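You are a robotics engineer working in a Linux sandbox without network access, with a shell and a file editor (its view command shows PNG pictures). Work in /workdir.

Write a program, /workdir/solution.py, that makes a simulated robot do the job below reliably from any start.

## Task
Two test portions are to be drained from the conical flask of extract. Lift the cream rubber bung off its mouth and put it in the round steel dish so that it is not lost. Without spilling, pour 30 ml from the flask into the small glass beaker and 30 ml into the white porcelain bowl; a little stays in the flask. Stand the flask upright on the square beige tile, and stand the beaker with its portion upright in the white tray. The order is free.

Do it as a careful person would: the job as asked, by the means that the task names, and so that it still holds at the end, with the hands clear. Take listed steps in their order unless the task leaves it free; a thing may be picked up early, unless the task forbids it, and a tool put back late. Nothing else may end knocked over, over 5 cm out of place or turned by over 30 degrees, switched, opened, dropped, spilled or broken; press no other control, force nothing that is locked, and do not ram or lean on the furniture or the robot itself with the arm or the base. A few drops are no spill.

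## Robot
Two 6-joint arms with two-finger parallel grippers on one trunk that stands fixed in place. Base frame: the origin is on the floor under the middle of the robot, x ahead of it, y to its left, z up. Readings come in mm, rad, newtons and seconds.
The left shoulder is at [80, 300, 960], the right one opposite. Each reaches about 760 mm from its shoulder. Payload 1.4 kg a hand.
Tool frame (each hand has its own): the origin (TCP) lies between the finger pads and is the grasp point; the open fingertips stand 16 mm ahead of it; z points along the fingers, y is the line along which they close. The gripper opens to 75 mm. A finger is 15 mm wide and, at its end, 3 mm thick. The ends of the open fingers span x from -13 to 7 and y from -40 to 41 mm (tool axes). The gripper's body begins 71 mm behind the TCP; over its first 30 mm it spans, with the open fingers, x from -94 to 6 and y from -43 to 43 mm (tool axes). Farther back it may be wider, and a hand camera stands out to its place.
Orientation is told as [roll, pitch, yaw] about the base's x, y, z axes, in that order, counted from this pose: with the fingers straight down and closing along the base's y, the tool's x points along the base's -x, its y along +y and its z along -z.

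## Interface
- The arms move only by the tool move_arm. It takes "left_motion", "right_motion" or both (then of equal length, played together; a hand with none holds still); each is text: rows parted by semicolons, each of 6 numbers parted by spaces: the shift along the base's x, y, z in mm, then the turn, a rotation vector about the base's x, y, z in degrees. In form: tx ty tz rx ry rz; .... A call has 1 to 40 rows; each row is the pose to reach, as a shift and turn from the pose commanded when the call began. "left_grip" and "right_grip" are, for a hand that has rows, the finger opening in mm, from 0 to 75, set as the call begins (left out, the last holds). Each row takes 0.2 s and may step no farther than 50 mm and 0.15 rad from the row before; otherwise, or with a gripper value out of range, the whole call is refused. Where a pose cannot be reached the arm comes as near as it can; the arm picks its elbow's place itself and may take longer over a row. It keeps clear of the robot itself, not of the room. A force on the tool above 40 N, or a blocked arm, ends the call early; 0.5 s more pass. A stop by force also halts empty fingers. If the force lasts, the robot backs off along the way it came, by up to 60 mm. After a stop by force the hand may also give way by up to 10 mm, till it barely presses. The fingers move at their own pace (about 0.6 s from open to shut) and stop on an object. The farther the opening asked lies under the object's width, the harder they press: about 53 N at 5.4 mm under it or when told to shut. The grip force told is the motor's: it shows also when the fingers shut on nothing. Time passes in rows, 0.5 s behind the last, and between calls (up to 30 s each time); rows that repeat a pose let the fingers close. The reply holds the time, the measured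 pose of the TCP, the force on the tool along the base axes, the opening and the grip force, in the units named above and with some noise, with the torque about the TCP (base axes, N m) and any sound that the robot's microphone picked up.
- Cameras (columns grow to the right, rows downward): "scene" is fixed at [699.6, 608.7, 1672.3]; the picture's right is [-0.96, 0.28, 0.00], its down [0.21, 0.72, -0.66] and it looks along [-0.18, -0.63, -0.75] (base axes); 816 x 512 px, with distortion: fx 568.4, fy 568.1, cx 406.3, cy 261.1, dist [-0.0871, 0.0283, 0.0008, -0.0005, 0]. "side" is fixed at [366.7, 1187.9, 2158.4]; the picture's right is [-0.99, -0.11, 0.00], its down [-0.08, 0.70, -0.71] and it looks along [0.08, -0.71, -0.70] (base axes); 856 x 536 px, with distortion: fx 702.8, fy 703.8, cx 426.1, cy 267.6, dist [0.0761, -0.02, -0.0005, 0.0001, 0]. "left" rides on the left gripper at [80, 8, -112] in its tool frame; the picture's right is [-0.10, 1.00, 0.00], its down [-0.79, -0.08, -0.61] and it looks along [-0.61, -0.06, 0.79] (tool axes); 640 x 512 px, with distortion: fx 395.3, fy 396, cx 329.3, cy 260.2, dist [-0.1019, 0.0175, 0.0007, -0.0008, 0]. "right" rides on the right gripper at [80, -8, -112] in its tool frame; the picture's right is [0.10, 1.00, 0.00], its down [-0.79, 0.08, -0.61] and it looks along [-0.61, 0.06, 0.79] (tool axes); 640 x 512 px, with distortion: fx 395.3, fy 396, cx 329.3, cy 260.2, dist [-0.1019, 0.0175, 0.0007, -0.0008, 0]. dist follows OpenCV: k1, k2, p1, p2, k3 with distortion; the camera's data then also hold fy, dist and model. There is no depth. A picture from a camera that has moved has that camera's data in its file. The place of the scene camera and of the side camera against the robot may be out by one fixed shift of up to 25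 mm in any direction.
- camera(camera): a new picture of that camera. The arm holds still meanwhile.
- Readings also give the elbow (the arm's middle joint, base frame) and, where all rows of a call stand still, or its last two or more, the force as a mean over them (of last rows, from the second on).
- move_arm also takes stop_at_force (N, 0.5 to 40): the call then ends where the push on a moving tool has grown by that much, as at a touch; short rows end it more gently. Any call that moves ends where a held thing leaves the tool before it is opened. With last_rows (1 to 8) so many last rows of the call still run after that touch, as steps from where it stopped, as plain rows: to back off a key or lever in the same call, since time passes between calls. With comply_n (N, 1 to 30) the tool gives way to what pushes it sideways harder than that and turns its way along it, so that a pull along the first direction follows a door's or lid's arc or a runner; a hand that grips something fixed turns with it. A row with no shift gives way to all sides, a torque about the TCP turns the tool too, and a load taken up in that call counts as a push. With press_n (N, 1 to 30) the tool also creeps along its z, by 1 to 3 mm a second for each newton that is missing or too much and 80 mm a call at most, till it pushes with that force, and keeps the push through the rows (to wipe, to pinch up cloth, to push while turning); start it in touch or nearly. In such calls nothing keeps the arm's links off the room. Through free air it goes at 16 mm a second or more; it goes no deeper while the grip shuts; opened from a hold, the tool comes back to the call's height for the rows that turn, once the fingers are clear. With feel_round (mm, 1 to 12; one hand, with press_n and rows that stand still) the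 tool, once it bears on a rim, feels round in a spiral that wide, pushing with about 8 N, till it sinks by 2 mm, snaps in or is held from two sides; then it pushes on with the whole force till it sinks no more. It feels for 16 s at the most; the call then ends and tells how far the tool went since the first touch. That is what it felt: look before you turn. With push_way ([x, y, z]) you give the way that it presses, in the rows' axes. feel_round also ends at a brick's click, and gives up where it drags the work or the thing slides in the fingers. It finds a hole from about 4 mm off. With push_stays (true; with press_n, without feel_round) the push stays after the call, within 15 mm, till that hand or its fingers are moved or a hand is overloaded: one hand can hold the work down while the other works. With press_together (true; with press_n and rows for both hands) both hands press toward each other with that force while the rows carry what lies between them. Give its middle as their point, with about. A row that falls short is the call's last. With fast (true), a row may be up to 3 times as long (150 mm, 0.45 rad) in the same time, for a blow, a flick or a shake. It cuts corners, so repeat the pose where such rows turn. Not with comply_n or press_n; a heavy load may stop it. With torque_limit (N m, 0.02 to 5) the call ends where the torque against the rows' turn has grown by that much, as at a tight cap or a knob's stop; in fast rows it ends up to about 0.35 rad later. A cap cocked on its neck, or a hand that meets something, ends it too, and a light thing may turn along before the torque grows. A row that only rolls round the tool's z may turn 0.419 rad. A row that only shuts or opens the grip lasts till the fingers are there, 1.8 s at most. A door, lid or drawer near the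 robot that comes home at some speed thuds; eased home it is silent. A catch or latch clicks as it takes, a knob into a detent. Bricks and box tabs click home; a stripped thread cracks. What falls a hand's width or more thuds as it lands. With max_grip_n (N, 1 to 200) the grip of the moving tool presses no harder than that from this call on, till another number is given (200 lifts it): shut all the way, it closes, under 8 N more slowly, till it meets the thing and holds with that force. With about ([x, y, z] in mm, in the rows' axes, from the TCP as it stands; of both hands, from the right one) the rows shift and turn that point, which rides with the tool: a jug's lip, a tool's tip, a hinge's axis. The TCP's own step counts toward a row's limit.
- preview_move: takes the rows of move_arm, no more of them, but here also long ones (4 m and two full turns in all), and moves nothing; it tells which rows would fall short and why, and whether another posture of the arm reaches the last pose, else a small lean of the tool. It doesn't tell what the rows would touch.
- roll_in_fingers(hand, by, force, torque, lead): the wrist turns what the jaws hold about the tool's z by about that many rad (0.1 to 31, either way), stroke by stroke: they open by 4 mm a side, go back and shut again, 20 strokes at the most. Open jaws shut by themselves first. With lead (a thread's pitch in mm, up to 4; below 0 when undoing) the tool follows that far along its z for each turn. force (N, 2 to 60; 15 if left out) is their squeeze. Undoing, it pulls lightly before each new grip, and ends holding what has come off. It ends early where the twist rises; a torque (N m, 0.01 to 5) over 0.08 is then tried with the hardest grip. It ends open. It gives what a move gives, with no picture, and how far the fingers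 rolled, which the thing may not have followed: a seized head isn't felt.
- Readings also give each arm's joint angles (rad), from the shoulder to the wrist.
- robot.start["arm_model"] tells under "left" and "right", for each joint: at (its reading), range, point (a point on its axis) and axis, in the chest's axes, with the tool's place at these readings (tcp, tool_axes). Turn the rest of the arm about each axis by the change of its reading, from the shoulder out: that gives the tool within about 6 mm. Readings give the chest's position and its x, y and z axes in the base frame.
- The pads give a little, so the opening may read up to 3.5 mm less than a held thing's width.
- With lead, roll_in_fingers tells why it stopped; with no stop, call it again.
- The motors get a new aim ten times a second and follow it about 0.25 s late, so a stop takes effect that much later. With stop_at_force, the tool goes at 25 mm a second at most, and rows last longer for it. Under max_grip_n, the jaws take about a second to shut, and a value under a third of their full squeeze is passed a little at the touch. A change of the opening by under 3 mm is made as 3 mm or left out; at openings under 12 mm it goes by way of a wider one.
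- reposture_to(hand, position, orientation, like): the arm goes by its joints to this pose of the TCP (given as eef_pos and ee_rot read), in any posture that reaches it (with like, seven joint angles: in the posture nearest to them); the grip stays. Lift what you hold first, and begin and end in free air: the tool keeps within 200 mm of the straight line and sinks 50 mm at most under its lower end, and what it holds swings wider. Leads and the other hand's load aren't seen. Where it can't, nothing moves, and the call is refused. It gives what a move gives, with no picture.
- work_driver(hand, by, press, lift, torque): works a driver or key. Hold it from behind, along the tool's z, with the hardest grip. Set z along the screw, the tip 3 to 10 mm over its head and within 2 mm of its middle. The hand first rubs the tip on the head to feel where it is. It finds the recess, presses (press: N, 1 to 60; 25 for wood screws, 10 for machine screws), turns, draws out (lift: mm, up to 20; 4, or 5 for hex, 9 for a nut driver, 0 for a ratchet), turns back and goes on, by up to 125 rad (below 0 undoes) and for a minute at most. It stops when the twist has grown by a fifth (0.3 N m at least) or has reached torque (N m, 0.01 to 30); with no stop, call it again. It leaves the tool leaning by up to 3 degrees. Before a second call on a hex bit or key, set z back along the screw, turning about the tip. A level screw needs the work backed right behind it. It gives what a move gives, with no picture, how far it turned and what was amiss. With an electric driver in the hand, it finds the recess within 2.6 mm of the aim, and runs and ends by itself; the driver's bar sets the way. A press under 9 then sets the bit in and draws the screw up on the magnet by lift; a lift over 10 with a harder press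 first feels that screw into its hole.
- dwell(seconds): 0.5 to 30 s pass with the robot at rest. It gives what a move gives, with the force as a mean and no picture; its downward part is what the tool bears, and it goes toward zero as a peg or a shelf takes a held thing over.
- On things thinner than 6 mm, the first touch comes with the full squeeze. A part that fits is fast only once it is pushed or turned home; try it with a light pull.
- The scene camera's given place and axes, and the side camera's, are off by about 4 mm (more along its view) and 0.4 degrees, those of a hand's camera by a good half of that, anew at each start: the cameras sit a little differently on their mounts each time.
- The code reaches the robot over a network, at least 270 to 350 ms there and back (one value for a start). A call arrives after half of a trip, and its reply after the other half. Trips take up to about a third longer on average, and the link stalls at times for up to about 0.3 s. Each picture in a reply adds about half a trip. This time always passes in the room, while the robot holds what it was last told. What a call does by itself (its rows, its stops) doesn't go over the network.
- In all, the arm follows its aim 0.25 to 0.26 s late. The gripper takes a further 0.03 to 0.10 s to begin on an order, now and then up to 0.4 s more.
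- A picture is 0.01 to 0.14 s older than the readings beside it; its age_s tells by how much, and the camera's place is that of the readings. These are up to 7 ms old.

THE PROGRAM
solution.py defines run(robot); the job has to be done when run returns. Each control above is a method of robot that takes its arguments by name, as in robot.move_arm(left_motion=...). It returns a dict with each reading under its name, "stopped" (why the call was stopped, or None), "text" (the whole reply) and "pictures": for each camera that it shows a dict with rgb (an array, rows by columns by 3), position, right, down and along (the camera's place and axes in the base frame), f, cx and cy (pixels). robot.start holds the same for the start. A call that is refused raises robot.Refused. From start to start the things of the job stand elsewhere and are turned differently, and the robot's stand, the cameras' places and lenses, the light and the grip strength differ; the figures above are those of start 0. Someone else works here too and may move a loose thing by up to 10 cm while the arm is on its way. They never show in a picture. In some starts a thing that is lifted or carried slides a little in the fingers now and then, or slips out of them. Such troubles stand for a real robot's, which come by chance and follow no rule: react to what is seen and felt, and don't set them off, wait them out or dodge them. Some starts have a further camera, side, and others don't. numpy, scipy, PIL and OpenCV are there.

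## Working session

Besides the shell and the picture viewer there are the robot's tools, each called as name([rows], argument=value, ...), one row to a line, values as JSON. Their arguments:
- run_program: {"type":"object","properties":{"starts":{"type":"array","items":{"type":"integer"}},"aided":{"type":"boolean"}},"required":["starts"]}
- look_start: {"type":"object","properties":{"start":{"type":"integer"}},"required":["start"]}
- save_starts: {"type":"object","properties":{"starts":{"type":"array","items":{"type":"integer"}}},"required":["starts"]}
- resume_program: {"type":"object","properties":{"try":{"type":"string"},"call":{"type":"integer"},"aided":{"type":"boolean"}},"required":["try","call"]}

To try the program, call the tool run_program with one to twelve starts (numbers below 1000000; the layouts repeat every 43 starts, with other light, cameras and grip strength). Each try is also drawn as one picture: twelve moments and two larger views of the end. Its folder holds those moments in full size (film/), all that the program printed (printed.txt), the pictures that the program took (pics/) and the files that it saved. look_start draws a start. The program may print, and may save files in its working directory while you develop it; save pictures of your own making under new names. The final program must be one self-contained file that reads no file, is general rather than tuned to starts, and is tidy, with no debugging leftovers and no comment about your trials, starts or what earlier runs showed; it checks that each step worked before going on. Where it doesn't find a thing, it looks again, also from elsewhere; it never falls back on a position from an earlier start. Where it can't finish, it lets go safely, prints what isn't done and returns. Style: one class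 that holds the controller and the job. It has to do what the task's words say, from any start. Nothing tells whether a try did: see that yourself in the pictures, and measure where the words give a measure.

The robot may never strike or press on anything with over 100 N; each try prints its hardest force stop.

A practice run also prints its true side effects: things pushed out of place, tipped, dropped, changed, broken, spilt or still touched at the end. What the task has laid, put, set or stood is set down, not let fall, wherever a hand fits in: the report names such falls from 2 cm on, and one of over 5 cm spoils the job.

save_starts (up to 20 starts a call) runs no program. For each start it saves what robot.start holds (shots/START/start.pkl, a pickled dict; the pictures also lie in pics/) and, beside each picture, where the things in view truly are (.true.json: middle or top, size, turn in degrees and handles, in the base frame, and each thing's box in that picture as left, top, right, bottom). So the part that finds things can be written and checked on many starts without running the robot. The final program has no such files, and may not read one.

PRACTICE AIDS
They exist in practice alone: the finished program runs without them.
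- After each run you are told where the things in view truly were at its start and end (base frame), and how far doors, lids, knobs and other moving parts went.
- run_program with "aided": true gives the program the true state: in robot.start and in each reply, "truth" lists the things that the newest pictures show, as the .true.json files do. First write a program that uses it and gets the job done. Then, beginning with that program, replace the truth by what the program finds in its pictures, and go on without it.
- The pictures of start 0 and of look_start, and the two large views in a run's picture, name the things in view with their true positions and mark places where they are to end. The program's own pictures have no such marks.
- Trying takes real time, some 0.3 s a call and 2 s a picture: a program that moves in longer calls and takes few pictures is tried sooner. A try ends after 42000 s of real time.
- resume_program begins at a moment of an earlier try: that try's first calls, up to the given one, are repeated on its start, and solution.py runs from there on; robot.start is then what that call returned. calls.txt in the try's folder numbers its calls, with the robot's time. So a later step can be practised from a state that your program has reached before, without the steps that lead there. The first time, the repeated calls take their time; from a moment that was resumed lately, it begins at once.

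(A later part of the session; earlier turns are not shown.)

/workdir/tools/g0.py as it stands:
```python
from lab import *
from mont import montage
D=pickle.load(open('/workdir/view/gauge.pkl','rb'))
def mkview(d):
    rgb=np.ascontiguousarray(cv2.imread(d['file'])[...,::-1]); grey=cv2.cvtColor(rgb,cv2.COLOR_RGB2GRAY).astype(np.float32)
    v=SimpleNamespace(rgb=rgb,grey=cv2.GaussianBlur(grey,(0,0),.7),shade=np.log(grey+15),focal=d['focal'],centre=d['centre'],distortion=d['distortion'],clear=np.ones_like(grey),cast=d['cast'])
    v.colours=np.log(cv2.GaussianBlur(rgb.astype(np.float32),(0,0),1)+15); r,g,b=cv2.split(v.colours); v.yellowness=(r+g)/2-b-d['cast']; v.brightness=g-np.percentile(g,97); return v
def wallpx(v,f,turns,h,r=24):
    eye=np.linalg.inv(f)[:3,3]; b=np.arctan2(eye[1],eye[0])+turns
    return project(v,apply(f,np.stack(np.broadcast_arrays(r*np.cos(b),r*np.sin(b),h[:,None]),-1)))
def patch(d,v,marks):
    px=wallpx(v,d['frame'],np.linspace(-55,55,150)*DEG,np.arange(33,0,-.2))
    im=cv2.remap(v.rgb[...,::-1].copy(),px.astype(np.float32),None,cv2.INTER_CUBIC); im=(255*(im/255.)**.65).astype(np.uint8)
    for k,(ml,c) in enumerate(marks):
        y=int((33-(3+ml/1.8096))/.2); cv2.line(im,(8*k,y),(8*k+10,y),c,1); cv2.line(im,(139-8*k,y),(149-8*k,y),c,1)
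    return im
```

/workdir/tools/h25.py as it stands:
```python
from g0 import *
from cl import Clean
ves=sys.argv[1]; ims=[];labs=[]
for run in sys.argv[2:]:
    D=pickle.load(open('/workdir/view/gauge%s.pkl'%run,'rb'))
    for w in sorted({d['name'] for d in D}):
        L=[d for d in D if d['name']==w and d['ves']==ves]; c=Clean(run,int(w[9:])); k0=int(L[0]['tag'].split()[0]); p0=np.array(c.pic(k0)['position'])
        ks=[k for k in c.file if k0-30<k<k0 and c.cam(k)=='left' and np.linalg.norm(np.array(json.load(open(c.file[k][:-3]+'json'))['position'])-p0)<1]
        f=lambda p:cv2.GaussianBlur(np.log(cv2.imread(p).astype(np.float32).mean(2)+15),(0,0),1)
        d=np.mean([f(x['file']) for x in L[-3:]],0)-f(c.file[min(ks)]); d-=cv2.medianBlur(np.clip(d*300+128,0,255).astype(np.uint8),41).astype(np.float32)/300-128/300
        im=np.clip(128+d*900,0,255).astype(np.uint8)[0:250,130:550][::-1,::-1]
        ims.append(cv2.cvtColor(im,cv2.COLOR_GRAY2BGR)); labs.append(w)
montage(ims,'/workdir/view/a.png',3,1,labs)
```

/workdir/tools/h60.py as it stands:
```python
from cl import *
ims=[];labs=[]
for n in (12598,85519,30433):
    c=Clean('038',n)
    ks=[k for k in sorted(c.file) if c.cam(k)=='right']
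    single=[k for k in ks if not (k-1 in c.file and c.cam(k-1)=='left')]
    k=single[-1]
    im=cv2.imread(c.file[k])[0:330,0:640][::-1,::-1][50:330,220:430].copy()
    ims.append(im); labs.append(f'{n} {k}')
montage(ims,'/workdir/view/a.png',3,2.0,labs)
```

View /workdir/view/end040.png

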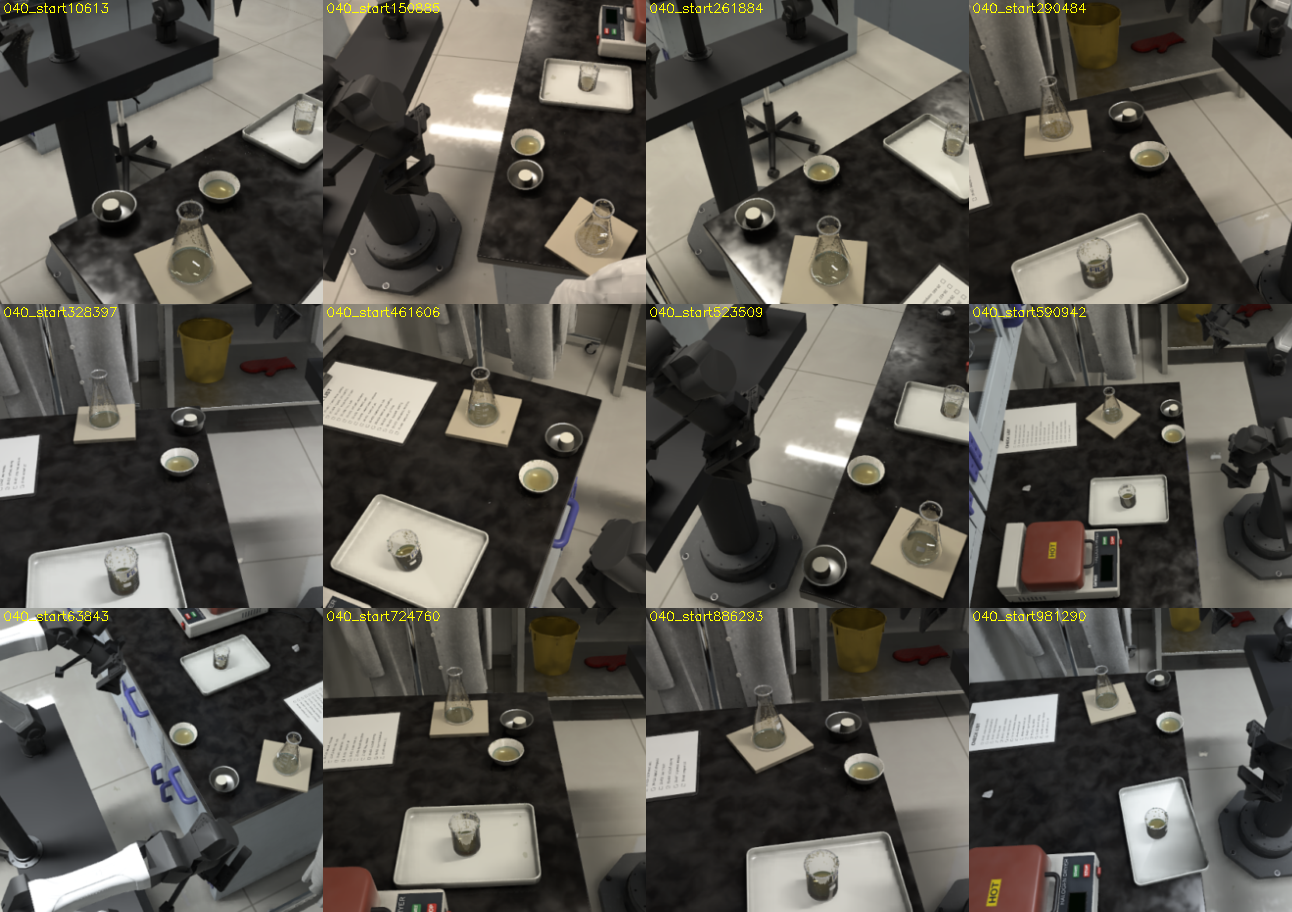

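View /workdir/view/flask040.png

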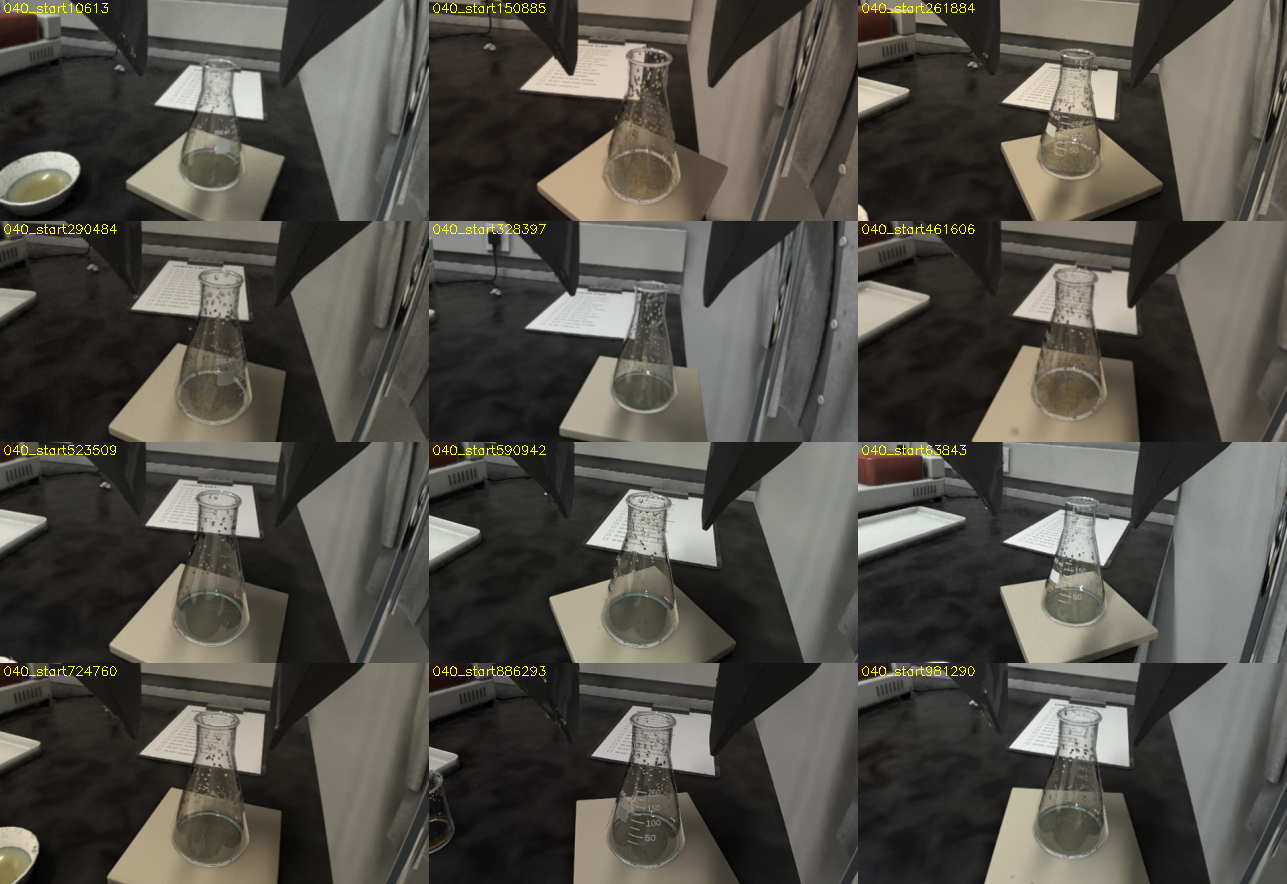

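View /workdir/view/tray040.png

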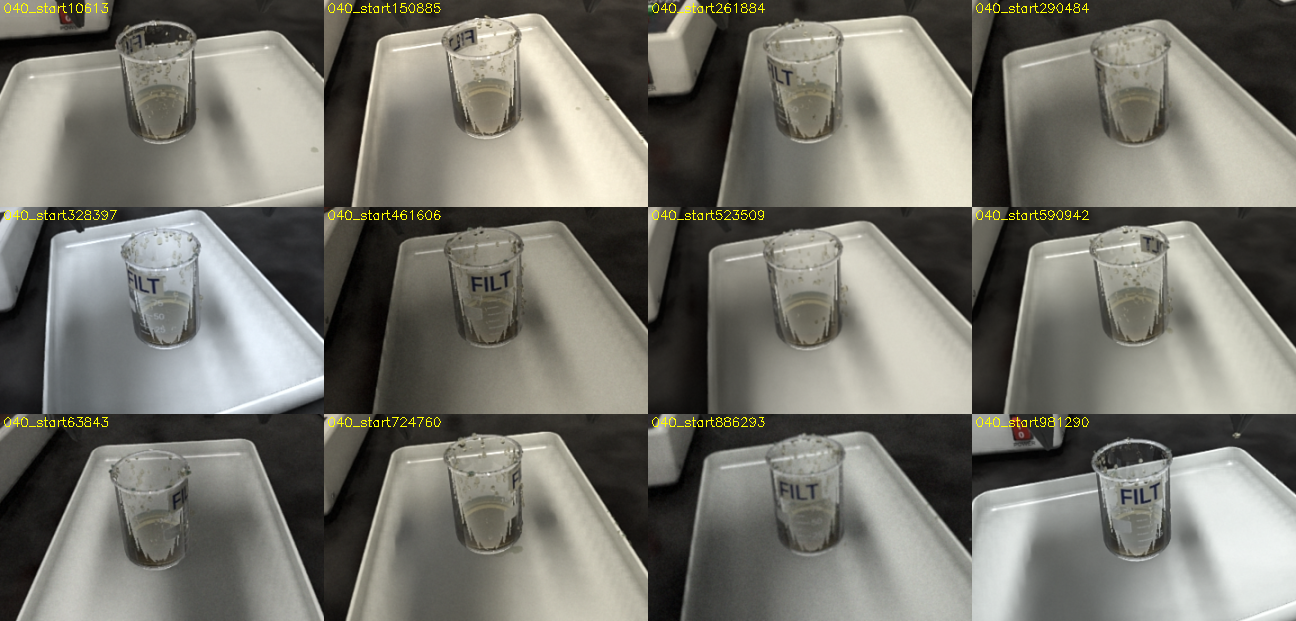

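View /workdir/view/dropsb040.png

```text
The path /workdir/view/dropsb040.png does not exist. Please provide a valid path.
```

View /workdir/view/dropsw040.png

```text
The path /workdir/view/dropsw040.png does not exist. Please provide a valid path.
```

```bash
cd /workdir/tools && export OMP_NUM_THREADS=1 OPENBLAS_NUM_THREADS=1; python h25.py beaker 040 && cp ../view/a.png ../view/dropsb040.png; python h25.py bowl 040 && cp ../view/a.png ../view/dropsw040.png; sed -e "s/(12598,85519,30433)/(150885,261884,290484,461606)/" -e "s/'038'/'040'/" -e "s/,3,2.0,/,4,1.54,/" h60.py > h63.py; python h63.py; cp ../view/a.png ../view/thin040.png; cat ../runs/040_*/printed.txt | sort | uniq -c | sort -rn | head -20
```

```text
      2 done, with 29 ml in the beaker and 30 ml in the bowl
      1 done, with 31 ml in the beaker and 33 ml in the bowl
      1 done, with 31 ml in the beaker and 32 ml in the bowl
      1 done, with 31 ml in the beaker and 31 ml in the bowl
      1 done, with 31 ml in the beaker and 30 ml in the bowl
      1 done, with 31 ml in the beaker and 27 ml in the bowl
      1 done, with 30 ml in the beaker and 32 ml in the bowl
      1 done, with 30 ml in the beaker and 29 ml in the bowl
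      1 done, with 30 ml in the beaker and 28 ml in the bowl
      1 done, with 29 ml in the beaker and 31 ml in the bowl
      1 done, with 28 ml in the beaker and 33 ml in the bowl
```

View /workdir/view/thin040.png

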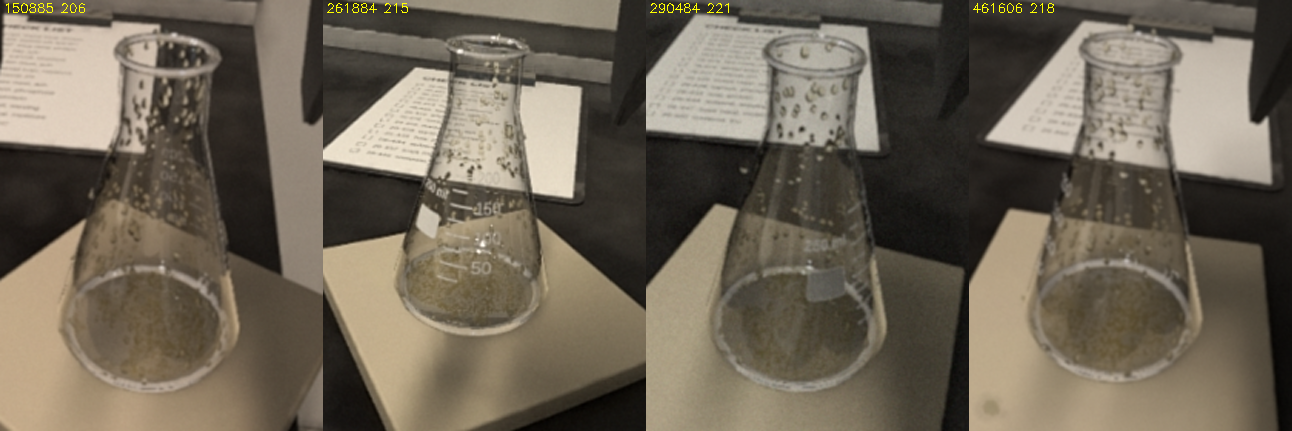

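View /workdir/view/dropsb040.png

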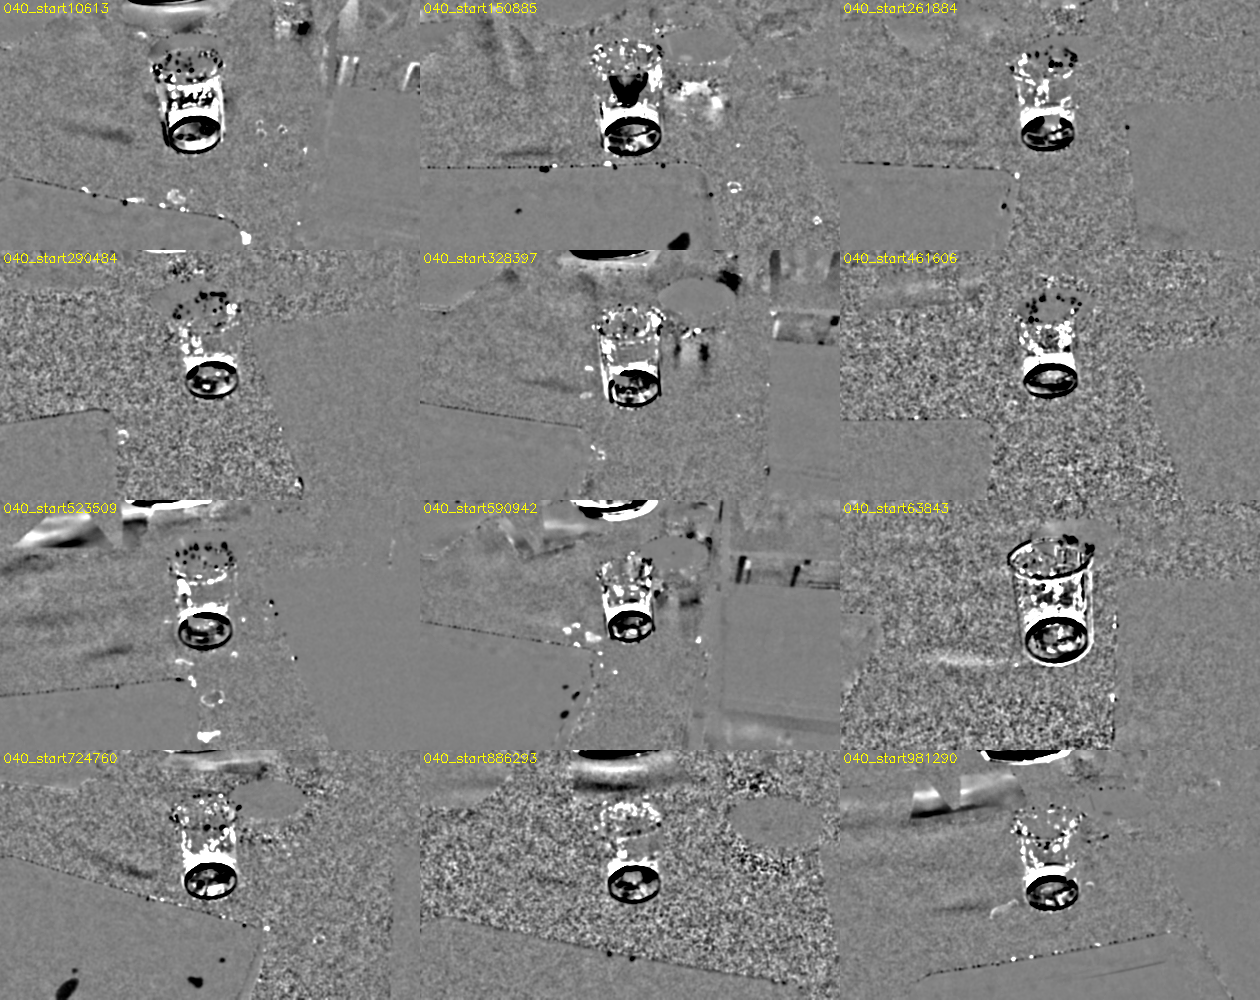

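View /workdir/view/dropsw040.png

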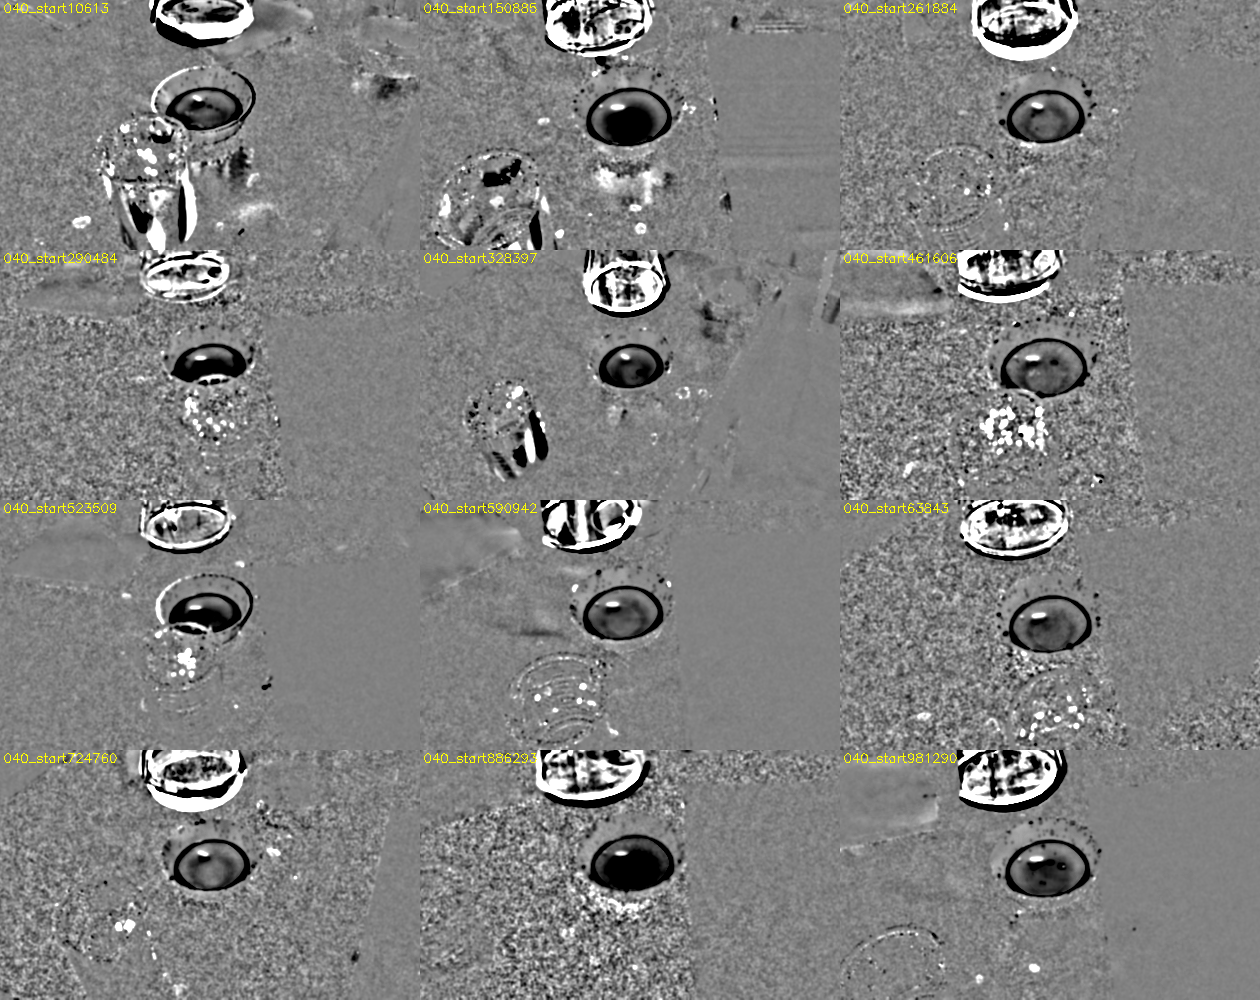

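```bash
cd /workdir && cmp solution.py tools/solution_040.py && echo same; ls runs/040_start150885; for f in runs/040_start150885/*.py; do [ -f "$f" ] && cmp "$f" solution.py && echo "same as run copy"; done; python -c "import solution; print(callable(solution.run))"; grep -n -E "^import|^from|open\(|truth|imwrite|pickle" solution.py; tail -4 solution.py
```

```text
same
calls.txt
film
film.png
pics
printed.txt
solution.py
same as run copy
True
7:from itertools import islice
8:from types import SimpleNamespace
10:import cv2
11:import numpy as np
12:from scipy.spatial.distance import cdist


def run(robot):
    Job(robot).work()
```

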